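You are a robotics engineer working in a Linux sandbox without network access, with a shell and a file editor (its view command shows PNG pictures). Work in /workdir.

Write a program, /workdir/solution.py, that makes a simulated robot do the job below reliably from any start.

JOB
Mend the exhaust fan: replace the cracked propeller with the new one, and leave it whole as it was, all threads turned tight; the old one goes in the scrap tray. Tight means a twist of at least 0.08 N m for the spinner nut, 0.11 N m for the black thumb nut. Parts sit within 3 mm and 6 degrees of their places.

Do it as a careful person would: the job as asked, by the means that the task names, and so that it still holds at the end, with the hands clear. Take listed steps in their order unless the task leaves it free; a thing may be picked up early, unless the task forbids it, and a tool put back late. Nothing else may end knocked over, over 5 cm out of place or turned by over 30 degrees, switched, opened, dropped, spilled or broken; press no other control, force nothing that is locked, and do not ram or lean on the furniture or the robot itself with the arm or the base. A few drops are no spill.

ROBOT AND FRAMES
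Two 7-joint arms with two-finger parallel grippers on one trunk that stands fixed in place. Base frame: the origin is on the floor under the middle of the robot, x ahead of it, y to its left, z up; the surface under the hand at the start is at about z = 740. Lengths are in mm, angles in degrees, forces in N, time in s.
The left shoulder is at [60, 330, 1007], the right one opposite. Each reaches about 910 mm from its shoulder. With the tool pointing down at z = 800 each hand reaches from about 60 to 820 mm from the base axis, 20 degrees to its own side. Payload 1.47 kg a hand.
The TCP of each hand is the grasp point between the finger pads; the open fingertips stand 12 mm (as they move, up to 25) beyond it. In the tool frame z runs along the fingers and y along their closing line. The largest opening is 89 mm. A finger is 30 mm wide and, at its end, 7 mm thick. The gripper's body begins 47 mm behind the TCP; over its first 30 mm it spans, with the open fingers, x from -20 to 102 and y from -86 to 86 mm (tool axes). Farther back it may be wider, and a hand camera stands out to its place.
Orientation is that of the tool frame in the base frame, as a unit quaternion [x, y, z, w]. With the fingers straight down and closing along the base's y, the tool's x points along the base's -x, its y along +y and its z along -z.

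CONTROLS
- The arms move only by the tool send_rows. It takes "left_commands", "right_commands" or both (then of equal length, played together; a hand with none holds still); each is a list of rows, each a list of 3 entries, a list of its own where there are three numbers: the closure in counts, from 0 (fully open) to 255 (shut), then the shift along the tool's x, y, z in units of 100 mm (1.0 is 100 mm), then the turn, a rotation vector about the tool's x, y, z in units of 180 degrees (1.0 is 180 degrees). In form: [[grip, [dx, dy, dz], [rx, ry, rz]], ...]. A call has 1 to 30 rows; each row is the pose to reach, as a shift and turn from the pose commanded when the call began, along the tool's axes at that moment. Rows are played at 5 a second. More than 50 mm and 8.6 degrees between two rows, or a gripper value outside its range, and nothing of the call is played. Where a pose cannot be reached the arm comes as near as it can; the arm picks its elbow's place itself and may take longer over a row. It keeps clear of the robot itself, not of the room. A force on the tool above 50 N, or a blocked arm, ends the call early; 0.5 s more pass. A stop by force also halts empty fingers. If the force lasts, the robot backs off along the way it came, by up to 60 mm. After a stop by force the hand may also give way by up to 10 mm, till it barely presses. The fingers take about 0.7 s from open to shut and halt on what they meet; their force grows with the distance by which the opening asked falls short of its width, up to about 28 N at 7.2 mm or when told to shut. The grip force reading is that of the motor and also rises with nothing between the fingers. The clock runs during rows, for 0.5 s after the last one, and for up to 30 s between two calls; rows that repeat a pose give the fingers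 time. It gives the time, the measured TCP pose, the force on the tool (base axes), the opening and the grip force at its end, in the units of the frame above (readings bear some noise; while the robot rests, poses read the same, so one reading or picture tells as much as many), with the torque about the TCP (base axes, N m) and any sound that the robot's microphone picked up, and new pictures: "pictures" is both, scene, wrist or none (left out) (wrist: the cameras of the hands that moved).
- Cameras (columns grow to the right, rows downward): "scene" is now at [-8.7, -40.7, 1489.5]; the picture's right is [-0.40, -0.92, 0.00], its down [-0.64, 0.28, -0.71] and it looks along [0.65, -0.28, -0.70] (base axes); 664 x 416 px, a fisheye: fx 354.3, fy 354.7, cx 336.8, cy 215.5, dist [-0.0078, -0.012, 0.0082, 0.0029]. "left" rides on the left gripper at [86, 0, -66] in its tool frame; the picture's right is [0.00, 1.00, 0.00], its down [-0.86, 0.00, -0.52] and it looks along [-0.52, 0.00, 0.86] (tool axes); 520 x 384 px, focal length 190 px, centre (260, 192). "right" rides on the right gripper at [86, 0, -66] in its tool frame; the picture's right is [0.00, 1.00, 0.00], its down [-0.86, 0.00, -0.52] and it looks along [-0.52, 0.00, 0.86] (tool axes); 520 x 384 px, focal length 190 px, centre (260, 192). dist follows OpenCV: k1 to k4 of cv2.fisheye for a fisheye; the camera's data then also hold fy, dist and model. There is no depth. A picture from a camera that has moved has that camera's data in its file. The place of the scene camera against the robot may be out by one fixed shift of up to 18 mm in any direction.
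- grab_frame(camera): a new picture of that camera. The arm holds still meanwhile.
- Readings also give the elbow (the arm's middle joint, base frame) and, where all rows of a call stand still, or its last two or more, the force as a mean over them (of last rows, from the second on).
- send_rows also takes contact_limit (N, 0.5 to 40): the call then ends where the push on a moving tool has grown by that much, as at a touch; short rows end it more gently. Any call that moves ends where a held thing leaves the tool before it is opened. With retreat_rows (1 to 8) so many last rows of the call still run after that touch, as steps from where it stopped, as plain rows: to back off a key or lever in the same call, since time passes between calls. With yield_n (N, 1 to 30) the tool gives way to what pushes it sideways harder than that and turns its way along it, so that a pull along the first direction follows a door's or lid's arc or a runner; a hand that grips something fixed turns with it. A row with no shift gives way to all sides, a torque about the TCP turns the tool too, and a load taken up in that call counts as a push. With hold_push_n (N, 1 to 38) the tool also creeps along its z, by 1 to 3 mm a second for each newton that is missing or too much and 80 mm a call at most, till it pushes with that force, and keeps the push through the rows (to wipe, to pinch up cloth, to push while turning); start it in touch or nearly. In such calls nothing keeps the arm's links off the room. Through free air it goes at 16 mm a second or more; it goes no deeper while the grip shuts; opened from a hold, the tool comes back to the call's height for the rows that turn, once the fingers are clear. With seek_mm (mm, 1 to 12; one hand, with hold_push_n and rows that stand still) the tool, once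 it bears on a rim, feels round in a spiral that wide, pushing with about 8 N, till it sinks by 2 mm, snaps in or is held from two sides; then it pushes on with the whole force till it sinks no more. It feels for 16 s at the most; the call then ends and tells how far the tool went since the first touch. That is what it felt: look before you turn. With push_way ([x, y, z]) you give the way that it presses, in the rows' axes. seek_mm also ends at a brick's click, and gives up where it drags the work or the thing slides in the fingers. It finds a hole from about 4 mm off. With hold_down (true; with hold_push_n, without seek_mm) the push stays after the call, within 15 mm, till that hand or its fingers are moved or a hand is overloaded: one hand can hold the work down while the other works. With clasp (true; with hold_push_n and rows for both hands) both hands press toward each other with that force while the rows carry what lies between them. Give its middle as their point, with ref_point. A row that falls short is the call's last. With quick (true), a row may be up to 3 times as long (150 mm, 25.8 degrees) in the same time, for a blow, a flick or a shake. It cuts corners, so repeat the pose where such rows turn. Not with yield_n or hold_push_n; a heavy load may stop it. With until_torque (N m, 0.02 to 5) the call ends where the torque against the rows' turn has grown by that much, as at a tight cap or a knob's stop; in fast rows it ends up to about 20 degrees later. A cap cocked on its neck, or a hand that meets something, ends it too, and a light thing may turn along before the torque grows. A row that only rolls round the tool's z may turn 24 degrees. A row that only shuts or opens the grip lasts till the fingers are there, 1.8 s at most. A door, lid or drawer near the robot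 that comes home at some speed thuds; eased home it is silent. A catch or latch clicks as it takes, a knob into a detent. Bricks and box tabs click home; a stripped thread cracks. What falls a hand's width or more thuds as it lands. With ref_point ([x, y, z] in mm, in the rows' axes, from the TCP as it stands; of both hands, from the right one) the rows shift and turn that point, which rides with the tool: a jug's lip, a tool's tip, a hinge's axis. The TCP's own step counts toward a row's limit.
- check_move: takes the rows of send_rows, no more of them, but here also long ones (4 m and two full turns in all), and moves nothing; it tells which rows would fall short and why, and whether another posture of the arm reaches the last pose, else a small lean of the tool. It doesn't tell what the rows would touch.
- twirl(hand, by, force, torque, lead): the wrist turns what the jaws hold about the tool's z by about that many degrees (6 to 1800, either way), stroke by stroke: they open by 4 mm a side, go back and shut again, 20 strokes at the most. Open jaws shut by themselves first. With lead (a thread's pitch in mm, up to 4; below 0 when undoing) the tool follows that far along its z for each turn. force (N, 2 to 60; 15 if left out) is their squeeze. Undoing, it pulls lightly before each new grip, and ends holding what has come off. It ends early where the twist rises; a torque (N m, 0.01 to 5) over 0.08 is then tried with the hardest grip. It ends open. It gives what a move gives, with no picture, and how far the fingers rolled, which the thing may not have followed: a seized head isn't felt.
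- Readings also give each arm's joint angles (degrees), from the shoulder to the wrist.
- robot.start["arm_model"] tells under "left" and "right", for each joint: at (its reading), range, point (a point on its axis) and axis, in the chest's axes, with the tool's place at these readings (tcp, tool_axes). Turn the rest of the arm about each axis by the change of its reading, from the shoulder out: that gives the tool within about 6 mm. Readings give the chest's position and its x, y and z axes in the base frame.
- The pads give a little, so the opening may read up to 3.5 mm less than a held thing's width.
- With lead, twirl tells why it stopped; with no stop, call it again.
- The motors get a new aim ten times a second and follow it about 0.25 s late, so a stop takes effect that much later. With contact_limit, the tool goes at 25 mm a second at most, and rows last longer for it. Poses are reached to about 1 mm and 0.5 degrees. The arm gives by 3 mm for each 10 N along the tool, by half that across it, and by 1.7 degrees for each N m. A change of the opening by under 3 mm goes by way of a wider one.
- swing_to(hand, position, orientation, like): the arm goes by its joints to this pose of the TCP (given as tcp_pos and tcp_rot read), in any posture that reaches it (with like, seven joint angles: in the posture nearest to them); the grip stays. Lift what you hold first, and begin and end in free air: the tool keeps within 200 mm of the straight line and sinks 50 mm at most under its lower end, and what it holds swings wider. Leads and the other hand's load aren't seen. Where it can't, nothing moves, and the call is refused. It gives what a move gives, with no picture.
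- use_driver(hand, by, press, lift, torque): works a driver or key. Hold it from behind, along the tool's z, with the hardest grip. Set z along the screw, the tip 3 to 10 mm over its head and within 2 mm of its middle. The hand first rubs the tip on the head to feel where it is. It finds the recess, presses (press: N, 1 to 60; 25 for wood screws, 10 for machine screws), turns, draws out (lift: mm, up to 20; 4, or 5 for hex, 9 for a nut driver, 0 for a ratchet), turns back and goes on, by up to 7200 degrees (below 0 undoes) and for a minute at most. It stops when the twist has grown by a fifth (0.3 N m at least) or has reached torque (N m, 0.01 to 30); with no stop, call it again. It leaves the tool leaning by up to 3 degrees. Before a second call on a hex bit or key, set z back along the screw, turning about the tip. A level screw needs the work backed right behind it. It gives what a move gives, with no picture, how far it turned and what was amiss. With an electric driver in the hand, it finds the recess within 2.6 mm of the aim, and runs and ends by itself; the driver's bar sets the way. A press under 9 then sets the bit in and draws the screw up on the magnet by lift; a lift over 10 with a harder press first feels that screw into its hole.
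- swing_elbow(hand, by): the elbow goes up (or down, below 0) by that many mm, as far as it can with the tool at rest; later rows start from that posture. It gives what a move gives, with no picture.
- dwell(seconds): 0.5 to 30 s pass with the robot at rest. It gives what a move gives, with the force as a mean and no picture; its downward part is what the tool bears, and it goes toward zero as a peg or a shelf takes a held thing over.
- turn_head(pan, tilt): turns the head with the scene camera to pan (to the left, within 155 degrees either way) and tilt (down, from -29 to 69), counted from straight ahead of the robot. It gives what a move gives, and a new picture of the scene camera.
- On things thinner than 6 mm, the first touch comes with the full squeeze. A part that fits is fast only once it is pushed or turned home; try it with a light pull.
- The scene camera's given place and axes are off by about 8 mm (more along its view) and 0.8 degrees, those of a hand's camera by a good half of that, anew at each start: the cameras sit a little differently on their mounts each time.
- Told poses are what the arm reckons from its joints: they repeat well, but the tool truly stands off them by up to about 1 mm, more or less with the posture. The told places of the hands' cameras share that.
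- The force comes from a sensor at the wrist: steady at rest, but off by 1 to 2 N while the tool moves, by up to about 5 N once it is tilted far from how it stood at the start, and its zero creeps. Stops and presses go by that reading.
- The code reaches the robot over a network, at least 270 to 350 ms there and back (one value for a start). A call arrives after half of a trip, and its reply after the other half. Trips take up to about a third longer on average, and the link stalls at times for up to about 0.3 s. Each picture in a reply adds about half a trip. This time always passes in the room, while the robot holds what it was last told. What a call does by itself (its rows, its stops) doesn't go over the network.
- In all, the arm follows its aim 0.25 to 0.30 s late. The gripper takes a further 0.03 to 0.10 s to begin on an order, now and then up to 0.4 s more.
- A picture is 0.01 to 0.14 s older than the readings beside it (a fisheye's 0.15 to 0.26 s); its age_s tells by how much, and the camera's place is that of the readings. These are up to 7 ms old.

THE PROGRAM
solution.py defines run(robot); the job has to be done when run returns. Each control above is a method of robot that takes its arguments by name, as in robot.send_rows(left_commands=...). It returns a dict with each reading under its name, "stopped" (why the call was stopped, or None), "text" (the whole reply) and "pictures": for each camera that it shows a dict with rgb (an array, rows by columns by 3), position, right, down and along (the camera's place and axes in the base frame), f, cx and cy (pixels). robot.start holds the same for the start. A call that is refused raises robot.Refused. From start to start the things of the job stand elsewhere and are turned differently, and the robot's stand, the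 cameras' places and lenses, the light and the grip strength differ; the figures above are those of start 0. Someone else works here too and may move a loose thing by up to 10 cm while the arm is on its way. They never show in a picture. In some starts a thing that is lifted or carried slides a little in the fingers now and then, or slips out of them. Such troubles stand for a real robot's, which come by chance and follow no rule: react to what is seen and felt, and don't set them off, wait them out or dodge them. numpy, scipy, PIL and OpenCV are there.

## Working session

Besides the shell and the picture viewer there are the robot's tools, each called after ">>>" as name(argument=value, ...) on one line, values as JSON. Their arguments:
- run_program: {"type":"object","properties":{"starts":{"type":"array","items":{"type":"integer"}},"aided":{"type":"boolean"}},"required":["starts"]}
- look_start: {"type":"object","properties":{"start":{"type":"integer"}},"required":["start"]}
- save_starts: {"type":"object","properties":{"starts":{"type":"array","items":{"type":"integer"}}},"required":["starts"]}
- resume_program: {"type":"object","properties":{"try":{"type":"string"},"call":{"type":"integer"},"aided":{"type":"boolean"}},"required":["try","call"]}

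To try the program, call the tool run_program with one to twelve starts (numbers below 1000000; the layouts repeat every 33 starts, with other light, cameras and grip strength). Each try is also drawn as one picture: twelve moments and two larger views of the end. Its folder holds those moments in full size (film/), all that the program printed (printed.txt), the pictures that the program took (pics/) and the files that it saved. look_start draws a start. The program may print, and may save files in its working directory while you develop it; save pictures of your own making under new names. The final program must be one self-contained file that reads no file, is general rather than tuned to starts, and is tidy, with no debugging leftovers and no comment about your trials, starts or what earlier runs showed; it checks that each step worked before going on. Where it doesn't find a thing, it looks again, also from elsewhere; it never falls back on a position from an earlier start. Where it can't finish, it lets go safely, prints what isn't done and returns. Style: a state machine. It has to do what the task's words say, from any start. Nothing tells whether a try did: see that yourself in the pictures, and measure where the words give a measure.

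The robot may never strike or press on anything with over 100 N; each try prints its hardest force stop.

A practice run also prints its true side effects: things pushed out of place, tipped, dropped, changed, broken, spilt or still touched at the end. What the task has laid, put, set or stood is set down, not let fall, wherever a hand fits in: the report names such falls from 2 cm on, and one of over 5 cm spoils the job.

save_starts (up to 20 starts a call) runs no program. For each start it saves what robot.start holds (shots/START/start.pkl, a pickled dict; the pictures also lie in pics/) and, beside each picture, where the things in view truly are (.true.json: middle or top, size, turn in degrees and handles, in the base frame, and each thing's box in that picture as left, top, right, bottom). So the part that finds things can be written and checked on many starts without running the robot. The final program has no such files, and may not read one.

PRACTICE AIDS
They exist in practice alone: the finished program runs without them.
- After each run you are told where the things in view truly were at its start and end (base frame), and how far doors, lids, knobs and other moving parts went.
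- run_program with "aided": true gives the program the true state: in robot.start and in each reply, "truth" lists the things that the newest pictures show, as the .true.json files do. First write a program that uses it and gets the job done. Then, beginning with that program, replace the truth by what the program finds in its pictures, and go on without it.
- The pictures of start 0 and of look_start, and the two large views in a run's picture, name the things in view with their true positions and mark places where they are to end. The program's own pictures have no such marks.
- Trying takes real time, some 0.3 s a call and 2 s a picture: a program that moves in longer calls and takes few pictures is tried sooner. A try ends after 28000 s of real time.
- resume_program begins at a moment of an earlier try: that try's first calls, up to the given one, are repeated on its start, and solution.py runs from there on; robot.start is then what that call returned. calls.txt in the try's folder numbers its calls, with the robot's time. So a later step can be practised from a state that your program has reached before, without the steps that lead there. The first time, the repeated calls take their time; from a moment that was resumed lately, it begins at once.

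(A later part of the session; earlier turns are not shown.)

```bash
cd /workdir; cat src/p2_find.py
```

```text
# ---------------------------------------------------------------- the parts

@dataclass(frozen=True)
class Kind:
    """A kind of part. Heights are counted from its foot."""
    name: str
    colour: object
    rings: tuple      # (radius, height) pairs that outline the round piece the fingers hold
    bore: float       # radius of the hole in its top, 0 if it has none
    span: float       # radius of the whole part
    grasp: float      # height of the fingertips when they hold it
    seat: float       # the foot's height above the floor when it is on the fan
    entry: float      # the foot's height above the floor where it meets its stud or shaft
    pitch: float = 0.0
    tight: float = 0.0    # the twist in N m from which it counts as tight

    @property
    def width(self):
        return 2 * max(radius for radius, _ in self.rings)

    @property
    def height(self):
        return self.rings[-1][1]

    @property
    def bladed(self):
        return self.bore > 0 and not self.pitch

    @property
    def mark(self):
        """From the foot to the middle of the round piece."""
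        return UP * (self.rings[0][1] + self.height) / 2

    @property
    def open_grip(self):
        return grip_for(self.width + 11)


NUT = Kind("thumb nut", dark, ((10.1, 0), (10.1, 12)), 2.6, 11, 1.5, 804, 813, pitch=0.8, tight=0.11)
SPINNER = Kind("spinner nut", red, ((11.3, 0), (11.3, 10.5), (9.0, 14.3), (3.0, 16)), 0, 12, 3.0, 793, 804, pitch=1.0, tight=0.08)
GUARD = Kind("guard", teal, ((17.0, 18), (17.0, 26), (15.0, 30)), 0, 130, 21.0, 802, 813)
OLD = Kind("cracked propeller", brown, ((15.6, 0), (15.6, 26)), 4.3, 76, 18.0, 767, 804)
NEW = Kind("new propeller", blue, OLD.rings, OLD.bore, OLD.span, OLD.grasp, OLD.seat, OLD.entry)

CIRCLE = unit(np.arange(0.0, 360.0, 7.5))


def propeller_score(kind, rgb, seen, step):
    """How much each cell of a plan looks like the middle of a propeller."""
    distance = np.hypot(*grid(95, step))
    kernel = contrast(distance < 70, distance > 85) + contrast(distance < 15, distance > 85)
    return match(kind.colour(rgb) * seen, kernel) / 1.5


def knob_score(kind, rgb, seen, step):
    """How much each cell of a plan looks like the middle of a solid round piece that stands out on all sides."""
    radius = kind.width / 2
    x, y = grid(radius + 13, step)
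    distance, sector = np.hypot(x, y), np.floor(np.degrees(np.arctan2(y, x)) / 45) % 8
    field = (-2 * np.log(rgb.mean(axis=-1) + 0.05) if kind is NUT else kind.colour(rgb)).astype(np.float32)
    disc = (distance < radius - 2.5) / (distance < radius - 2.5).sum()
    rims = [(distance > radius + 7) & (distance < radius + 13) & (sector == index) for index in range(8)]
    around = np.max([match(field, rim / rim.sum()) for rim in rims], axis=0)
    return (match(cv2.erode(field, np.ones((2, 2))), disc) - around) * ramp(match(kind.colour(rgb) * seen, disc), 0.5, 0.8)


def spot_part(view, kind, guess, radius, others=()):
    """Rough foot point of a part that stands at guess's height within radius of it, or None.

    others are the foot points of like parts that are not the one sought.
    """
    step, score_of = (3.0, propeller_score) if kind.bladed else (1.5, knob_score)
    middle = guess + kind.mark
    points, rgb, seen = view.plan(middle, radius + (95 if kind.bladed else 30), step)
    allowed = apart(points, guess) <= radius
    for other in others:
        allowed &= apart(points, view.behind(other + kind.mark, middle[2])) > kind.width
    score, point = peak(score_of(kind, rgb, seen, step) * allowed, points)
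    return at(point, guess[2]) if score > 0.6 else None


def silhouette(kind, foot, view):
    """Points and normals of the outline that the part's round piece shows to the camera."""
    radii, heights = np.array(kind.rings, float).T
    offset = foot - view.position
    extent = (CIRCLE @ offset)[:, None] + radii
    ring = (extent / (-offset[2] - heights)).argmax(axis=1)
    return foot + CIRCLE * radii[ring, None] + UP * heights[ring, None], CIRCLE


def fit_silhouette(view, kind, foot):
    """Foot point of a part from the outline of its round piece, or None."""
    def border(inner, outer):
        if kind is NUT:
            return dark(inner) * ramp(outer.mean(axis=-1) / (inner.mean(axis=-1) + 0.02), 1.15, 1.4) * (1 - black(1.5 * outer))
        return kind.colour(inner) * (1 - kind.colour(outer))

    values, agreed = fit_outline([view], lambda v, _: silhouette(kind, at(v, foot[2]), view), foot[:2], (20, 20), border, (7, 3))
    return at(values, foot[2]) if agreed.mean() > 0.25 else None


def fit_bore(view, kind, foot, radius):
    """Foot point of a part from the dark hole in its top, or None."""
    step = 0.25
    points, rgb, seen = view.plan(foot + UP * kind.height, radius + 12, step)
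    distance = np.hypot(*grid(10, step))
    rim = (distance > kind.bore + 1) & (distance < kind.bore + 4.5)
    level = rgb.mean(axis=-1) if kind is NUT else rgb.max(axis=-1)
    score = match(np.log(level + 0.03), contrast(rim, distance < kind.bore))
    score *= ramp(match(kind.colour(rgb) * seen, rim / rim.sum()), 0.6, 0.9)
    score, point = peak(score * (apart(points, foot) <= radius), points)
    return at(point, foot[2]) if score > 0.25 else None


def blade_yaw(view, kind, foot):
    """Bearing of a propeller's blades, up to quarter turns."""
    angles = np.arange(0.0, 360.0, 3.0)
    points = foot + kind.mark + np.arange(30.0, 62.0, 2.0)[:, None, None] * unit(angles)
    rgb, seen = view.read(view.project(points))
    known = seen * (1 - black(rgb))
    cover = kind.colour(rgb)
    wave = ((cover - (cover * known).sum() / (known.sum() + 1e-6)) * known * np.exp(4j * np.radians(angles))).sum()
    return math.degrees(np.angle(wave)) / 4


def tab_outline():
    """Points and normals round the guard's two tabs, for a guard that lies along x."""
    run = np.arange(GUARD_RING + 8, STUD_RADIUS + 0.1, 2.5)[:, None] * unit(0.0)
    end = unit(np.arange(-75.0, 76.0, 15.0))
    sides = [np.tile(unit(angle), (len(run), 1)) for angle in (90.0, -90.0)]
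    normals = np.concatenate([*sides, end])
    points = np.concatenate([run, run, np.tile(STUD_RADIUS * unit(0.0), (len(end), 1))]) + TAB_HALF * normals
    return np.concatenate([points, -points]) + UP * TAB_THICKNESS, np.concatenate([normals, -normals])


TAB_POINTS, TAB_NORMALS = tab_outline()


def tab_border(inner, outer):
    return white(inner) * ramp(inner[..., 2] - outer[..., 2], 0.05, 0.15)


def fit_tabs(view, foot):
    """The guard's place and the bearing of its tabs, or None."""
    angles = np.arange(0.0, 180.0, 1.0)
    run = np.concatenate([np.arange(-116.0, -95.0, 2.0), np.arange(96.0, 117.0, 2.0)])[:, None, None]

    def whiteness(sideways):
        rgb, seen = view.read(view.project(foot + UP * TAB_THICKNESS + run * unit(angles) + sideways * unit(angles + 90)))
        return (white(rgb) * seen).mean(axis=0)

    yaw = angles[(whiteness(-4) + whiteness(0) + whiteness(4) - whiteness(-12) - whiteness(12)).argmax()]
    values, agreed = fit_outline([view], lambda v, _: (turned(TAB_POINTS, v[2]) + at(v, foot[2]), turned(TAB_NORMALS, v[2])),
                                 [*foot[:2], yaw], (5, 5, 5), tab_border, (6, 3))
    return Spot(at(values, foot[2]), values[2]) if agreed.reshape(2, -1).mean(axis=1).min() > 0.3 else None


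def fit_part(view, kind, foot, radius=8):
    """Exact foot point of a part that stands at foot's height and near it, or None."""
    if kind.bladed:
        return fit_bore(view, kind, foot, radius)
    found = [fit_silhouette(view, kind, foot)] + ([fit_bore(view, kind, foot, radius)] if kind.bore else [])
    on_bare_table = foot[2] < TABLE_Z + 20
    return first_of(found if on_bare_table else found[::-1])


def find_part(views, kind, guess, radius, others=()):
    """Exact place of a part near guess, on the table or above it, from two views; or None.

    A guard whose tabs do not show has no yaw.
    """
    for z in (guess[2], TABLE_Z, PLATE_Z + 8):
        feet = [spot_part(view, kind, at(guess, z), radius, others) for view in views]
        for reach in (20, 8, None):
            if any(foot is None for foot in feet):
                break
            middles = [foot + kind.mark for foot in feet]
            middle, miss = crossing(views, middles)
            foot = middle - kind.mark
            if not TABLE_Z - (50 if reach else 8) < foot[2] < PLATE_Z + (70 if reach else 35):
                break
            if reach:
                feet = [fit_part(view, kind, foot, reach) for view in views]
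            elif miss < 4:
                if foot[2] < TABLE_Z + 3:
                    foot = np.mean([view.behind(seen, TABLE_Z + kind.mark[2]) for view, seen in zip(views, middles)], axis=0) - kind.mark
                if kind is GUARD:
                    tabs = first_of(fit_tabs(view, foot) for view in views)
                    return Spot(foot, tabs and tabs.yaw)
                return Spot(foot, blade_yaw(views[0], kind, foot) if kind.bladed else 0.0)
    return None


# ---------------------------------------------------------------- the fan, the tray, the table

PLATE_POINTS, PLATE_NORMALS = rounded_square(PLATE_HALF, PLATE_CORNER, 7.0)


def plate_border(inner, outer):
    return cream(inner) * (1 - 0.9 * cream(outer)) * ramp(outer.mean(axis=-1), 0.35, 0.50)


def plate_outline(values, view):
    """The plate's edge for a fan at (x, y) whose studs lie along the given bearing."""
    points = turned(PLATE_POINTS, values[2] + 45) + at(values, PLATE_Z)
    normals = turned(PLATE_NORMALS, values[2] + 45)
    flank_shows = ((view.position - points) * normals).sum(axis=1) > 0
    return points - 2 * UP * flank_shows[:, None], normals


def spot_fan(view, guess, radius):
    """Rough place of the cream plate within radius of guess, or None."""
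    step = 4.0
    points, rgb, seen = view.plan(at(guess, PLATE_Z), radius + 170, step)
    field = (cream(rgb) - 0.4) * seen * (1 - black(rgb))
    near = apart(points, guess) <= radius
    best, spot = 0.3, None
    for yaw in np.arange(0.0, 90.0, 5.0):
        x, y = grid(170, step, yaw + 45)
        box = np.maximum(abs(x), abs(y))
        kernel = contrast((box < PLATE_HALF) & (np.hypot(x, y) > 92), (box > PLATE_HALF) & (box < PLATE_HALF + 14))
        score, point = peak(match(field, kernel) * near, points)
        if score > best:
            best, spot = score, Spot(point, yaw)
    return spot


def fit_fan(view, fan):
    """Exact place of the fan near where it was, or None unless two sides at right angles agree."""
    values, agreed = fit_outline([view], plate_outline, [*fan.point[:2], fan.yaw], (30, 30, 10), plate_border, (12, 5, 3))
    sides = agreed.reshape(2, 2, -1).sum(axis=(0, 2))
    if sides.min() < 8 or sides.sum() < 28:
        return None
    return Spot(at(values, PLATE_Z), values[2])


def find_fan(view, fan):
    """The fan's exact place, where it was or as far off as it may have been pushed; or None."""
    found = fit_fan(view, fan)
    if found is None or apart(found.point, fan.point) > 6:
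        rough = spot_fan(view, fan.point, 140)
        if rough is not None:
            return fit_fan(view, Spot(rough.point, fan.yaw + wrap(rough.yaw - fan.yaw, 90)))
    return found


def calibrate(views, fan):
    """The hand camera's mounting error and the fan's place, from several views of the plate."""
    def outline(values, view):
        index = 9 + 6 * views.index(view)
        return plate_outline(values, view.remount(values[3:9] + values[index:index + 6]))

    start = [*fan.point[:2], fan.yaw] + [0.0] * (6 + 6 * len(views))
    spread = [50, 50, 20] + [5, 5, 5, 0.5, 0.5, 0.5] + [0.3, 0.3, 0.3, 0.05, 0.05, 0.05] * len(views)
    values, agreed = fit_outline(views, outline, start, spread, plate_border, (18, 8, 4, 3))
    if agreed.reshape(len(views), -1).sum(axis=1).min() < 45:
        return None
    return values[3:9], Spot(at(values, PLATE_Z), values[2])


def studs(fan):
    """The two studs' points at the plate's height, the one nearer to the robot first."""
    return sorted((fan.point + STUD_RADIUS * unit(fan.yaw + turn) for turn in (0, 180)), key=lambda point: point[0])


def off_plate(fan, points):
    """How far the points lie outside the plate, seen from above."""
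    return abs(turned(points - fan.point, -fan.yaw - 45)[..., :2]).max(axis=-1) - PLATE_HALF


def nut_share(view, stud):
    """How much of a thumb nut shows on this stud, from 0 to 1."""
    return view.share(dark, at(stud, NUT.seat + NUT.height) + 6.5 * CIRCLE)


def neutral(rgb):
    r, g, b, level = shares(rgb)
    return (np.maximum(abs(r - b), abs(r + b - 2 * g)) < 0.11) & (level > 0.5)


FLOOR_POINTS, FLOOR_NORMALS = rounded_square(TRAY_HALF - 7, 16.0, 8.0)


def floor_outline(values, view):
    """The edge of the tray's floor, or its rim where that hides the floor."""
    normals = turned(FLOOR_NORMALS, values[2])
    floor = turned(FLOOR_POINTS, values[2]) + at(values, TRAY_FLOOR)
    rim = floor + 5 * normals + UP * (TRAY_RIM - TRAY_FLOOR)
    extents = [((edge - view.position) * normals).sum(axis=1) / (view.position[2] - edge[:, 2]) for edge in (floor, rim)]
    return np.where((extents[0] < extents[1])[:, None], floor, rim), normals


def floor_border(inner, outer):
    level = outer.mean(axis=-1)
    return neutral(inner) * ramp(inner.mean(axis=-1) - level, 0.05, 0.25) * (level > 0.35) * (brown(outer) < 0.3)


def spot_tray(view, guess, radius, least):
    """Rough place of the tray, a light grey square between darker walls, within radius of guess; or None."""
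    step, run = 3.0, 45
    shrink = (view.position[2] - TRAY_RIM) / (view.position[2] - TRAY_FLOOR)
    best, spot = least, None
    for yaw in np.arange(0.0, 90.0, 4.0):
        points, rgb, seen = view.plan(at(guess, TRAY_RIM), radius + 110, step, yaw)
        known = (seen & (brown(rgb) < 0.3) & (rgb.mean(axis=-1) > 0.35)).astype(np.float32)
        level = np.log(rgb.mean(axis=-1) + 0.05)
        sides = []
        for axis, sign in ((0, 1), (1, 1), (0, -1), (1, -1)):
            away = sign * unit(yaw + 90 * axis) @ (guess - view.position)
            offset = min(TRAY_HALF - 2, (TRAY_HALF - 7) * shrink - away * (1 - shrink))
            both = np.roll(known, sign, axis) * np.roll(known, -sign, axis)
            drop = ramp(np.roll(level, sign, axis) - np.roll(level, -sign, axis), 0.06, 0.20) * both
            drop = cv2.dilate(drop.astype(np.float32), np.ones((3, 1) if axis == 0 else (1, 3)))
            window = (run, 1) if axis == 0 else (1, run)
            side = (cv2.blur(drop, window) + 0.04) / (cv2.blur(both, window) + 0.12)
            sides.append(np.roll(np.minimum(side, 1), -sign * round(offset / step), axis))
        stained = cv2.blur(known * ~neutral(rgb), (run, run))
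        score = (np.mean(sides, axis=0) + np.min(sides, axis=0)) / 2 - 2 * stained
        score, point = peak(score * (apart(points, guess) <= radius), points)
        if score > best:
            best, spot = score, Spot(at(point, TRAY_FLOOR), yaw)
    return spot


def fit_tray(view, tray):
    """Exact place of the tray near where it was, or None unless two sides at right angles agree."""
    values, agreed = fit_outline([view], floor_outline, [*tray.point[:2], tray.yaw], (15, 15, 5), floor_border, (10, 5))
    return Spot(at(values, TRAY_FLOOR), values[2]) if agreed.reshape(2, 2, -1).sum(axis=(0, 2)).min() >= 8 else None


def find_tray(view, guess, radius):
    """Place of the tray within radius of guess, or None."""
    rough = spot_tray(view, guess, radius, 0.55)
    return rough and (fit_tray(view, rough) or rough)


def free_place(view, fan, wish, span, taken, usable):
    """The bare spot of table nearest to wish with room for a part of this span, or None.

    taken lists (point, span) of places to keep clear; usable(points) masks where the hand can work.
    """
    step = 5.0
    points, rgb, seen = view.plan(at(wish, TABLE_Z), 420, step)
    bare = cv2.medianBlur((neutral(rgb) & (rgb.mean(axis=-1) < 1.45) & seen).astype(np.uint8), 3)
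    room = cv2.distanceTransform(np.pad(bare, 1), cv2.DIST_L2, 5)[1:-1, 1:-1] * step
    for point, other in taken:
        room = np.minimum(room, apart(points, point) - other)
    fits = (room > span + 12) & (off_plate(fan, points) > max(span + 15, 120)) & usable(points)
    score = np.minimum(room - span, 45) * 3 - apart(points, wish)
    return peak(np.where(fits, score, -np.inf), points)[1] if fits.any() else None
```

```bash
cd /workdir; cat src/p3_arm.py
```

```text
# ---------------------------------------------------------------- the arms

SHUT, FULL_OPENING = 255, 88.8
FINGER_LENGTH, WRIST_LENGTH, SHOULDER_OFFSET, ARM_REACH = 25.0, 247.0, 76.0, 632.0
POINTING_DOWN = Rotation.from_quat([0, 1, 0, 0])


class Trouble(Exception):
    """A step did not work out; it may be tried again."""


class Place(Enum):
    FAN = "on the fan"
    TABLE = "on the table"
    TRAY = "in the tray"
    HAND = "in a hand"
    LOST = "somewhere near its spot"


@dataclass(eq=False)
class Part:
    """One part, and what is known about it."""
    kind: Kind
    stud: int = None
    place: Place = Place.FAN
    spot: Spot = None
    undone: float = 0.0    # how far a nut is turned back from its seat
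    tight: bool = False
    shifts: int = 0        # how often it was seen to have shifted in the fingers


@dataclass
class Hold:
    """A part in the fingers: the fingertips' height over its foot, and its yaw against the hand's."""
    part: Part
    hang: float
    twist: float


@dataclass(frozen=True)
class Pose:
    """Where the fingertips are, the hand's yaw, and how far it leans to reach farther."""
    tip: np.ndarray
    yaw: float
    lean: float = 0.0

    @property
    def grip_point(self):
        return np.array([-self.lean / 4, 0.0, FINGER_LENGTH])

    def tool(self):
        rotation = Rotation.from_euler("ZY", [self.yaw, self.lean], degrees=True) * POINTING_DOWN
        return self.tip - rotation.apply(self.grip_point), rotation

    def raised(self, rise):
        return replace(self, tip=self.tip + rise * UP)

    def at_height(self, z):
        return replace(self, tip=at(self.tip, z))

    def turned_to(self, yaw):
        return replace(self, yaw=yaw)

    def toward(self, other, share):
        return Pose(self.tip + share * (other.tip - self.tip), self.yaw + share * (other.yaw - self.yaw),
                    self.lean + share * (other.lean - self.lean))

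    def underside(self, opening):
        """Points on the outside of the fingers and under the gripper's body."""
        fingers = [(x, side * (opening / 2 + out), FINGER_LENGTH - up) for x in (-15, 0, 15) for side in (-1, 1)
                   for out, up in ((0, 0), (7, 0), (16, 20), (26, 40), (40, 60))]
        body = [(x, y, -47) for x in (-20, 40, 70, 102) for y in (-35, 0, 35)]
        position, rotation = self.tool()
        return position + rotation.apply(fingers + body)


def finger_dip(lean):
    """How far a leaning finger's corner hangs below the grip point."""
    return (15 - lean / 4) * math.sin(math.radians(lean))


def half_stroke(lean):
    """How far the wrist can turn either way about the upright with this lean."""
    return 119.0 if not lean else 54.0 if lean < 25 else 45.0


def grip_for(opening):
    return round(SHUT * (1 - min(opening / FULL_OPENING, 1)))


class Arm:
    """One arm with its gripper and its camera."""

    def __init__(self, robot, name):
        self.robot, self.name = robot, name
        self.side = 1 if name == "left" else -1
        self.shoulder = np.array(robot.start["chest position"]) + [60.0, 330.0 * self.side, 0.0]
        self.grip, self.hold, self.parked, self.mount_error = 0, None, False, None
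        self.take_readings(robot.start)
        self.start_afresh(Pose(self.position, self.facing(self.position)))
        picture = robot.start["pictures"][name]
        self.eye = self.rotation.inv().apply(np.array(picture["position"]) - self.position)
        self.eye_axes = self.rotation.inv().apply([picture[axis] for axis in ("right", "down", "along")])
        self.grey = table_colour(picture["rgb"])

    def take_readings(self, reply):
        self.reply = reply
        self.position = np.array(reply[self.name + "_tcp_pos"], float)
        self.rotation = Rotation.from_quat(reply[self.name + "_tcp_rot"])
        self.force = np.array(reply[self.name + "_wrist_force"], float)
        self.opening = reply[self.name + "_gripper_width"]

    @property
    def twist(self):
        """The torque about the upright through the fingertips; a nut that is tightened makes it rise."""
        lever = -self.rotation.apply(self.pose.grip_point) / 1000
        return self.reply[self.name + "_wrist_torque"][2] + np.cross(lever, self.force)[2]

    def measured(self, near):
        """The pose that the readings give, with its angles counted near to those of near."""
        x, y, _ = self.rotation.as_matrix().T
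        lean = math.degrees(math.asin(np.clip(x[2], -1, 1)))
        pose = Pose(self.position, near.yaw + wrap(bearing(y) - 90 - near.yaw), near.lean if abs(lean - near.lean) < 2 else lean)
        return replace(pose, tip=self.position + self.rotation.apply(pose.grip_point))

    def start_afresh(self, near):
        """Take the measured pose as the commanded one, from which the next rows count."""
        self.pose, self.aim = self.measured(near), (self.position, self.rotation)

    # ---- what the arm can reach

    def facing(self, point):
        """The yaw with the camera on the far side, where the wrist is in the middle of its range."""
        return bearing(point - self.shoulder) + 180

    def nearest_yaw(self, point, yaw, period):
        return self.facing(point) + wrap(yaw - self.facing(point), period)

    def reaches(self, pose):
        position, rotation = pose.tool()
        wrist = position - rotation.apply(WRIST_LENGTH * UP) - self.shoulder
        within = math.hypot(math.hypot(*wrist[:2]) - SHOULDER_OFFSET, wrist[2]) <= ARM_REACH
        return within and abs(pose.yaw - self.facing(pose.tip)) < 125

    def lean_for(self, tips, turn=0.0):
        """The least lean with which the hand, turned that far from facing them, gets to all the points."""
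        return next((lean for lean in (0.0, 12.0, 22.0) if all(self.reaches(Pose(tip, self.facing(tip) + turn, lean)) for tip in tips)), 32.0)

    def viewpoint(self, point, distance, yaw=None, leans=(0.0, 12.0, 24.0), slant=14.0):
        """A pose from which the camera sees the point at this distance, clear of the fingers."""
        yaw = self.facing(point) if yaw is None else yaw
        sight = distance * np.array([-math.sin(math.radians(slant)), 0.0, math.cos(math.radians(slant))])
        for lean in leans if abs(yaw - self.facing(point)) < 60 else leans[:1]:
            pose = Pose(point, yaw, lean)
            pose = replace(pose, tip=point + pose.tool()[1].apply(pose.grip_point - self.eye - sight))
            if self.reaches(pose):
                return pose
        inward = unit(bearing(self.shoulder - pose.tip))
        steps = (replace(pose, tip=pose.tip + back * inward) for back in range(5, 300, 5))
        return next((nearer for nearer in steps if self.reaches(nearer)), pose)

    # ---- moves

    def play(self, steps, may_fall_short=False, **options):
        """Play (grip, pose) steps as rows. True if a touch or a twist that was asked for ended them."""
        while len(steps) > 30:
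            if self.play(steps[:24], may_fall_short, **{key: options[key] for key in options if key != "pictures"}):
                return True
            steps = steps[24:]
        start, origin, back = self.pose, self.aim[0], self.aim[1].inv()
        tools = [pose.tool() for _, pose in steps]
        rows = [[grip, (back.apply(position - origin) / 100).tolist(), ((back * rotation).as_rotvec() / math.pi).tolist()]
                for (grip, _), (position, rotation) in zip(steps, tools)]
        self.parked = False
        self.take_readings(self.robot.send_rows(**{self.name + "_commands": rows}, **options))
        self.grip, goal = steps[-1]
        stopped, text = self.reply["stopped"] or "", self.reply["text"]
        short = "out of reach" in text and np.linalg.norm(self.position - tools[-1][0]) > 2
        if "on the row's line" in text:
            self.pose = goal.at_height(self.measured(goal).tip[2])
            self.aim = self.pose.tool()
        elif stopped or short or "hold_push_n" in options:
            self.start_afresh(start.toward(goal, 0.5))
        else:
            self.pose, self.aim = goal, tools[-1]
        if self.hold and (self.opening < self.hold.part.kind.width - 6 or "left the tool" in stopped):
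            part, self.hold = self.hold.part, None
            passed = self.pose.toward(start, min(1, 70 / (apart(start.tip, self.pose.tip) + 1)))
            part.place, part.spot = Place.LOST, Spot(at(passed.tip, TABLE_Z), part.spot.yaw)
            raise Trouble(f"the {part.kind.name} has left the fingers")
        expected = options.keys() & {"contact_limit", "until_torque", "hold_push_n"} and "its limit" not in stopped
        if (stopped and not expected) or (short and not may_fall_short):
            raise Trouble(f"the {self.name} hand did not get there: {stopped or 'out of reach'}")
        return bool(stopped)

    def path(self, poses, step=35.0):
        """Steps through the poses, short enough for one row each."""
        steps, last = [], self.pose
        for pose in poses:
            turn = math.hypot(pose.yaw - last.yaw, pose.lean - last.lean)
            count = max(1, math.ceil(np.linalg.norm(pose.tip - last.tip) / step - 1e-6), math.ceil(turn / 8.0 - 1e-6))
            steps += [(self.grip, last.toward(pose, i / count)) for i in range(1, count + 1)]
            last = pose
        return steps

    def move(self, *poses, step=35.0, may_fall_short=False):
        steps = self.path([self.pose, *poses], step)
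        self.play(steps + steps[-1:], may_fall_short)

    def look(self, *poses):
        """Move through the poses, come to rest and take a picture."""
        steps = self.path([self.pose, *poses])
        self.play(steps + steps[-1:] * 2, may_fall_short=True, pictures="wrist")
        position, rotation = self.aim
        drift = Rotation.from_rotvec(0.3 * (rotation.inv() * self.rotation).as_rotvec())
        self.aim = position + 0.5 * (self.position - position), rotation * drift
        view = View(self.reply["pictures"][self.name], self.position + self.rotation.apply(self.eye),
                    self.rotation.apply(self.eye_axes), self.grey)
        return view if self.mount_error is None else view.remount(self.mount_error)

    def feel(self, z, creep=8.0, limit=3.0):
        """Go straight down or up to this height, creeping over the last stretch. True if something stops the hand."""
        start, goal = self.pose, self.pose.at_height(z)
        way = abs(z - start.tip[2])
        fast = max(way - creep, 0.0)
        marks = np.concatenate([np.linspace(0, fast, math.ceil(fast / 4.5) + 1)[1:],
                                np.linspace(fast, way, math.ceil((way - fast) / 1.3) + 1)[1:], [way]])
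        return self.play([(self.grip, start.toward(goal, mark / max(way, 1e-6))) for mark in marks], contact_limit=limit)

    def seek(self):
        """Press down lightly and feel round for the hole."""
        self.play([(self.grip, self.pose)] * 3, hold_push_n=5, seek_mm=4, push_way=self.aim[1].inv().apply(-UP).tolist())

    def set_grip(self, grip):
        self.play([(self.grip, self.pose), (grip, self.pose), (grip, self.pose)])

    def turning(self, goal, grip, rate=None):
        """Steps that set the grip and then turn the hand about the upright through its fingertips."""
        start = self.pose
        count = max(1, math.ceil(abs(goal.yaw - start.yaw) / (rate or (8.4 if start.lean else 23.9)) - 1e-6))
        first = [(self.grip, start)] + [(grip, start)] * (grip != self.grip)
        return first + [(grip, start.toward(goal, i / count)) for i in range(1, count + 1)]

    def turn_freely(self, yaw, grip):
        """Set the grip and swing the hand round to this yaw."""
        rate, options = (22.5, {"quick": True}) if self.pose.lean else (None, {})
        steps = self.turning(self.pose.turned_to(yaw), grip, rate)
        self.play(steps + steps[-1:], **options)

    def tugs(self, steps, free_force):
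        """After the steps, pull up a little. True if what the fingers grip holds them down."""
        pose = steps[-1][1]
        self.play(steps + [(SHUT, pose.raised(2))] + [(SHUT, pose.raised(4))] * 2)
        self.pose = pose
        return self.force[2] < free_force - 2.3

    def park(self):
        """Rise and swing out of the way, into a posture with room at every joint."""
        if self.parked:
            return
        tip = np.array([380.0, 400.0 * self.side, 975.0])
        pose = Pose(tip, self.facing(tip))
        if self.pose.tip[2] < 930:
            risen = self.pose.at_height(max(self.pose.tip[2], 855))
            self.move(risen, risen.toward(pose, 0.4).at_height(935), may_fall_short=True)
        position, rotation = pose.tool()
        self.take_readings(self.robot.swing_to(hand=self.name, position=position.tolist(), orientation=rotation.as_quat().tolist(),
                                               like=[-10, -20, 0, 120, 0, 70, 0]))
        self.start_afresh(pose)
        if self.reply["stopped"]:
            raise Trouble(f"the {self.name} hand did not get clear: {self.reply['stopped']}")
        self.aim, self.pose, self.parked = (position, rotation), pose, True
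```

```bash
cd /workdir; sed -n 1,330p src/p4_job.py
```

```text
# ---------------------------------------------------------------- the job

OVER_FAN, OVER_TABLE = 845.0, 785.0    # least heights of a carried part's foot
THREAD_TURN = 2300.0                   # about how far a nut turns between tight and free
WORK_AREA = np.array([550.0, 0.0, TABLE_Z])
MOST_SETBACKS = 7                      # in any one state


class State(Enum):
    SURVEY = "find the fan"
    NUTS_OFF = "undo the thumb nuts"
    GUARD_OFF = "lift the guard off"
    SPINNER_OFF = "undo the spinner nut"
    SCRAP = "put the cracked propeller in the scrap tray"
    PROPELLER_ON = "fit the new propeller"
    SPINNER_ON = "tighten the spinner nut"
    GUARD_ON = "put the guard back"
    NUTS_ON = "tighten the thumb nuts"
    INSPECT = "check the mended fan"
    DONE = "done"
    RECOVER = "put things in order after a setback"
    ABANDON = "give up"


class Job:
    """What is known about the table, and one method for each state."""

    def __init__(self, robot):
        self.robot = robot
        self.arms = self.left, self.right = Arm(robot, "left"), Arm(robot, "right")
        self.fan = self.tray = self.blades = None
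        self.scene_shift = np.zeros(3)
        self.nuts = [Part(NUT, 0), Part(NUT, 1)]
        self.guard, self.spinner, self.old, self.new = Part(GUARD), Part(SPINNER), Part(OLD), Part(NEW, place=Place.TABLE)
        self.parts = [*self.nuts, self.guard, self.spinner, self.old, self.new]
        self.task, self.setbacks = State.SURVEY, Counter()

    # ---- getting about

    def seat(self, part):
        """The part's foot point when it is on the fan."""
        return at(self.fan.point if part.stud is None else studs(self.fan)[part.stud], part.kind.seat)

    def bystanders(self, part):
        """The other parts that stand at a known place, each with its foot point."""
        return [(other, self.seat(other) if other.place is Place.FAN else other.spot.point) for other in self.parts
                if other is not part and (other.place is Place.FAN or other.place is not Place.HAND and other.spot)]

    def arm_for(self, *points):
        """The arm that is best placed for these points, with the other one cleared away and its camera calibrated."""
        arm = min(self.arms, key=lambda arm: max(apart(arm.shoulder, point) for point in points))
        (self.right if arm is self.left else self.left).park()
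        if arm.mount_error is None:
            self.calibrate(arm)
        return arm

    def route(self, arm, goal):
        """Poses that take the hand, and what it holds, to goal without touching the fan."""
        start = arm.pose
        span, hang = (arm.hold.part.kind.span, arm.hold.hang) if arm.hold else (35.0, 4.0)
        turn = math.hypot(goal.yaw - start.yaw, goal.lean - start.lean)
        way = apart(start.tip, goal.tip)
        if way < 5 and turn < 3:
            return [goal]
        count = max(math.ceil(way / 26), math.ceil(turn / 8))
        poses = [start.toward(goal, i / count) for i in range(count + 1)]
        floors = np.array([hang + (OVER_FAN if off_plate(self.fan, pose.tip) < span + 30 else OVER_TABLE) for pose in poses])
        index = np.arange(count + 1)
        floors = (floors - 20 * abs(index[:, None] - index)).max(axis=1)
        poses = [pose.at_height(max(pose.tip[2], floor)) for pose, floor in zip(poses, floors)]
        return poses + [goal] * bool(poses[-1].tip[2] > goal.tip[2])

    def look_from(self, arm, goal):
        return arm.look(*self.route(arm, goal))

    def look_at(self, arm, point, distance, aside=0.0, **options):
        """A picture of the point from about this far and that far to the side, with the fingers kept above the fan."""
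        while True:
            pose = arm.viewpoint(point, distance, **options)
            pose = replace(pose, tip=pose.tip + aside * unit(pose.yaw + 90))
            if off_plate(self.fan, pose.tip) > 110 or pose.tip[2] > OVER_FAN + 4:
                return self.look_from(arm, pose)
            distance += 10

    def scene(self, pan=-8, tilt=52):
        view = View(self.robot.turn_head(pan=pan, tilt=tilt)["pictures"]["scene"])
        view.position = view.position + self.scene_shift
        return view

    # ---- finding things

    def calibrate(self, arm):
        """Measure the fan and the mounting of the arm's camera from three sides."""
        views = []
        for turn, distance, lean in ((-100, 230, 0.0), (0, 215, 20.0), (100, 200, 0.0)):
            yaw = arm.facing(self.fan.point) + turn * arm.side
            views.append(self.look_at(arm, self.fan.point, distance, yaw=yaw, leans=(lean,)))
            self.follow_fan(spot_fan(views[-1], self.fan.point, 140))
        result = calibrate(views, self.fan)
        if result is None:
            raise Trouble("the views of the fan do not agree")
        arm.mount_error, self.fan = result
        return views

    def follow_fan(self, rough):
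        if rough is None:
            raise Trouble("the fan is not where it was seen")
        self.fan = Spot(rough.point, self.fan.yaw + wrap(rough.yaw - self.fan.yaw, 90))

    def hover(self, arm, pose_over_fan):
        """Go to the pose that pose_over_fan() gives and measure the fan from there; follow it if it has moved."""
        for _ in range(4):
            view = self.look_from(arm, pose_over_fan())
            found = find_fan(view, self.fan)
            if found is None:
                wide = self.look_at(arm, self.fan.point, 270)
                self.follow_fan(find_fan(wide, self.fan) or spot_fan(self.scene(), self.fan.point, 300))
                continue
            moved, self.fan = apart(found.point, self.fan.point), found
            if moved < 10:
                return view
        raise Trouble("the fan cannot be measured")

    def sightings(self, arm, last, spot_in):
        """Rough places to look at: where a thing was, then wherever spot_in(view, guess, radius) sees it."""
        if last is not None:
            yield last
            facing = arm.facing(last)
            for yaw in (facing, facing - 90, facing + 90):
                yield spot_in(self.look_at(arm, at(last, TABLE_Z), 290, yaw=yaw, slant=18), last, 190)
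        arm.park()
        for pan, tilt in ((-8, 52), (-30, 55), (15, 62)):
            yield spot_in(self.scene(pan, tilt), WORK_AREA, 480)
        for ahead, sideways in ((-240, 180), (-240, 0), (-240, -180), (-40, 220 * arm.side), (80, 220 * arm.side)):
            point = at(self.fan.point + [ahead, sideways, 0], TABLE_Z)
            yield spot_in(self.look_at(arm, point, 290, slant=18), point, 190)

    def measure(self, arm, part, guess, twins):
        """Look at a part near guess from two sides, and from a third if they do not agree."""
        kind, views = part.kind, []
        yaw = arm.nearest_yaw(guess, part.spot.yaw - 90, 180) if kind is GUARD else None
        for aside, slant in ((-50, 12), (50, 12), (0, 30)):
            view = self.look_at(arm, guess, 175 + 0.5 * kind.span, aside, yaw=yaw, slant=slant)
            spot = first_of(find_part([other, view], kind, guess, radius, twins) for radius in (40, 150) for other in views)
            if spot:
                return spot
            views.append(view)
        return None

    def locate(self, arm, part):
        """Find a loose part and measure its place."""
        kind, last = part.kind, part.spot
        twins = [foot for other, foot in self.bystanders(part) if other.kind is kind and other.place is not Place.LOST]

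        def spot_in(view, near, radius):
            return first_of(spot_part(view, kind, at(near, z), radius, twins) for z in (TABLE_Z, PLATE_Z + 8))

        for guess in self.sightings(arm, last and last.point, spot_in):
            for _ in range(2):
                if guess is None:
                    break
                spot = self.measure(arm, part, guess, twins)
                if spot and apart(spot.point, guess) < 45:
                    if kind is GUARD:
                        spot.yaw = last.yaw if spot.yaw is None else last.yaw + wrap(spot.yaw - last.yaw, 180)
                    part.spot = spot
                    return
                guess = spot and spot.point
        raise Trouble(f"the {kind.name} is nowhere to be seen")

    def locate_tray(self, arm):
        def spot_in(view, near, radius):
            spot = spot_tray(view, near, radius, 0.3)
            return spot and spot.point

        for guess in self.sightings(arm, self.tray and self.tray.point, spot_in):
            found = guess is not None and find_tray(self.look_at(arm, guess, 250), guess, 130)
            if found:
                self.tray = found
                return
        raise Trouble("the scrap tray is nowhere to be seen")

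    def parking_place(self, arm):
        """A bare spot in front of the fan for the held part, leaving room for the guard while that is still on."""
        view, part = self.scene(), arm.hold.part
        taken = [(foot, other.kind.span + 20) for other, foot in self.bystanders(part) if other.place is not Place.FAN]
        taken += [(self.tray.point, 1.42 * TRAY_HALF)] if self.tray else []

        def choose(hand, span, lean):
            def usable(points, nearest):
                distance = apart(points, hand.shoulder)
                ahead = points[..., 0] > max(250, self.fan.point[0] - 370)
                return ahead & (distance > nearest + 4.5 * lean) & (distance < 630) & (points[..., 1] * hand.side > -170)

            wish = self.fan.point + [-260, 70 * hand.side, 0]
            return first_of(free_place(view, self.fan, wish, span, taken, lambda points: usable(points, nearest)) for nearest in (330, 250))

        if self.guard.place is Place.FAN:
            kept = choose(min(self.arms, key=lambda hand: apart(hand.shoulder, self.fan.point)), GUARD.span, 0)
            taken += [(kept, GUARD.span + 20)] * (kept is not None)
        point = choose(arm, max(part.kind.span, 22), arm.pose.lean)
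        if point is None:
            raise Trouble(f"there is no room on the table for the {part.kind.name}")
        return point

    def crowding(self, part, pose):
        """How near the hand comes to other things when it takes the part in this pose; 0 if it has room."""
        points = pose.underside(part.kind.width + 11)
        columns = [(off_plate(self.fan, points), PLATE_Z)]
        columns += [(apart(points, stud) - 3, STUD_TOP) for stud in [self.fan.point, *studs(self.fan)]]
        for other, foot in self.bystanders(part):
            columns += [(apart(points, foot) - other.kind.width / 2, foot[2] + other.kind.height),
                        (apart(points, foot) - min(other.kind.span, GUARD_RING), foot[2] + 0.6 * other.kind.height)]
        return sum(np.square(np.maximum(6 - np.maximum(beside, points[:, 2] - top), 0)).sum() for beside, top in columns)

    # ---- handling parts

    @staticmethod
    def gripping(kind, foot, pose):
        """The pose, turned like the given one, in which the fingers hold a part that stands on foot."""
        return replace(pose, tip=foot + (kind.grasp + finger_dip(pose.lean)) * UP)

    def grasp(self, arm, kind, foot, pose):
        """Straddle the part that stands on foot, coming down from above, and shut the fingers."""
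        goal = self.gripping(kind, foot, pose)
        arm.move(goal.at_height(arm.pose.tip[2]))
        if arm.feel(goal.tip[2], creep=4) and arm.pose.tip[2] > goal.tip[2] + 4:
            raise Trouble(f"the fingers met something over the {kind.name}")
        arm.set_grip(SHUT)
        self.check_grip(arm, kind)

    @staticmethod
    def check_grip(arm, kind):
        if abs(arm.opening - kind.width) > 3:
            raise Trouble(f"the fingers do not have the {kind.name}")

    @staticmethod
    def take(arm, part, spot):
        """Count the part that stands at spot as held."""
        arm.hold = Hold(part, arm.pose.tip[2] - spot.point[2], spot.yaw - arm.pose.yaw)
        part.place, part.spot = Place.HAND, spot

    @staticmethod
    def leave(arm, place):
        """Count the held part as standing where it is."""
        hold, arm.hold = arm.hold, None
        hold.part.place, hold.part.spot = place, Spot(arm.pose.tip - hold.hang * UP, arm.pose.yaw + hold.twist)

    def let_go(self, arm, place):
        """Open the fingers, raise them clear of the part and look at it."""
        kind = arm.hold.part.kind
        self.leave(arm, place)
        arm.set_grip(kind.open_grip)
        return arm.look(arm.pose.raised(10), arm.pose.raised(45))

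    def pick(self, arm, part, lean=0.0, yaws_for=None):
        """Pick a loose part up, with at least this lean. yaws_for(spot) lists the yaws that will do, the best first."""
        kind = part.kind
        for _ in range(3):
            self.locate(arm, part)
            foot = part.spot.point
            lean = max(lean, arm.lean_for([foot + 50 * UP]))
            yaws = yaws_for(part.spot) if yaws_for else [arm.facing(foot) + turn for turn in sorted(range(-105, 106, 15), key=abs)]
            poses = [self.gripping(kind, foot, Pose(foot, yaw, lean)) for yaw in yaws]
            pose = min(poses, key=lambda pose: (not arm.reaches(pose), self.crowding(part, pose)))
            arm.grip = kind.open_grip
            again = fit_part(self.look_from(arm, pose.at_height(foot[2] + kind.height + 22)), kind, foot)
            if again is not None and apart(again, foot) < 4:
                part.spot.point = (foot + again) / 2
                self.grasp(arm, kind, part.spot.point, pose)
                self.take(arm, part, part.spot)
                arm.move(arm.pose.raised(6), arm.pose.raised(25))
                return
        raise Trouble(f"the {kind.name} does not stay put")

    def set_down(self, arm, point, place):
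        """Carry the held part to point, lower it till it stands, let go and see that it is there."""
        part, hang = arm.hold.part, arm.hold.hang
        kind, facing = part.kind, arm.facing(point)
        yaw = np.clip(arm.pose.yaw, facing - 110, facing + 110) if kind is GUARD else facing
        arm.move(*self.route(arm, Pose(point + (hang + 30) * UP, yaw, arm.pose.lean)))
        level, askew = point[2] + hang, 0.2 * kind.span * (place is Place.TABLE)
        if not arm.feel(level - 6, creep=14) or arm.pose.tip[2] > level + 9 + askew:
            raise Trouble(f"the {kind.name} did not come to stand")
        standing = fit_part(self.let_go(arm, place), kind, point, 12)
        if standing is None:
            part.place = Place.LOST
            raise Trouble(f"the {kind.name} is not where it was set down")
        part.spot.point = standing

    def put_aside(self, arm):
        self.set_down(arm, self.parking_place(arm), Place.TABLE)

    def lift_off(self, arm, part, spot):
        """Draw the gripped part off its stud or shaft. False if it is still fast."""
        self.take(arm, part, spot)
        gripped = arm.pose
        if not arm.feel(part.kind.entry + arm.hold.hang + 8, creep=0, limit=4):
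            return True
        self.leave(arm, Place.FAN)
        arm.move(gripped, step=5)
        return False

    def take_off(self, arm, part, lean, yaw_for):
        """Lift a part that merely sits on the fan."""
        def over():
            return Pose(at(self.fan.point, max(OVER_FAN + 5, part.kind.seat + part.kind.height + 30)), yaw_for(), lean)

        arm.grip = part.kind.open_grip
        self.hover(arm, over)
        self.grasp(arm, part.kind, self.seat(part), over())
        if not self.lift_off(arm, part, Spot(self.seat(part), self.fan.yaw)):
            raise Trouble(f"the {part.kind.name} is still fast")

    def offer(self, arm, yaw_for, turn=0.0):
        """Bring the held part down over its stud or shaft, turned on by so much, and feel for it if need be.

        Gives the upward force that the hand reads while it hangs free.
        """
        part, lean = arm.hold.part, arm.pose.lean
        kind, level = part.kind, part.kind.entry + arm.hold.hang

        def over():
            return Pose(at(self.seat(part), level + 22), yaw_for(), lean)

        for _ in range(3):
            self.check_hold(arm, self.hover(arm, over))
            ready = over().turned_to(over().yaw + turn)
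            arm.move(ready, ready.raised(-14))
```

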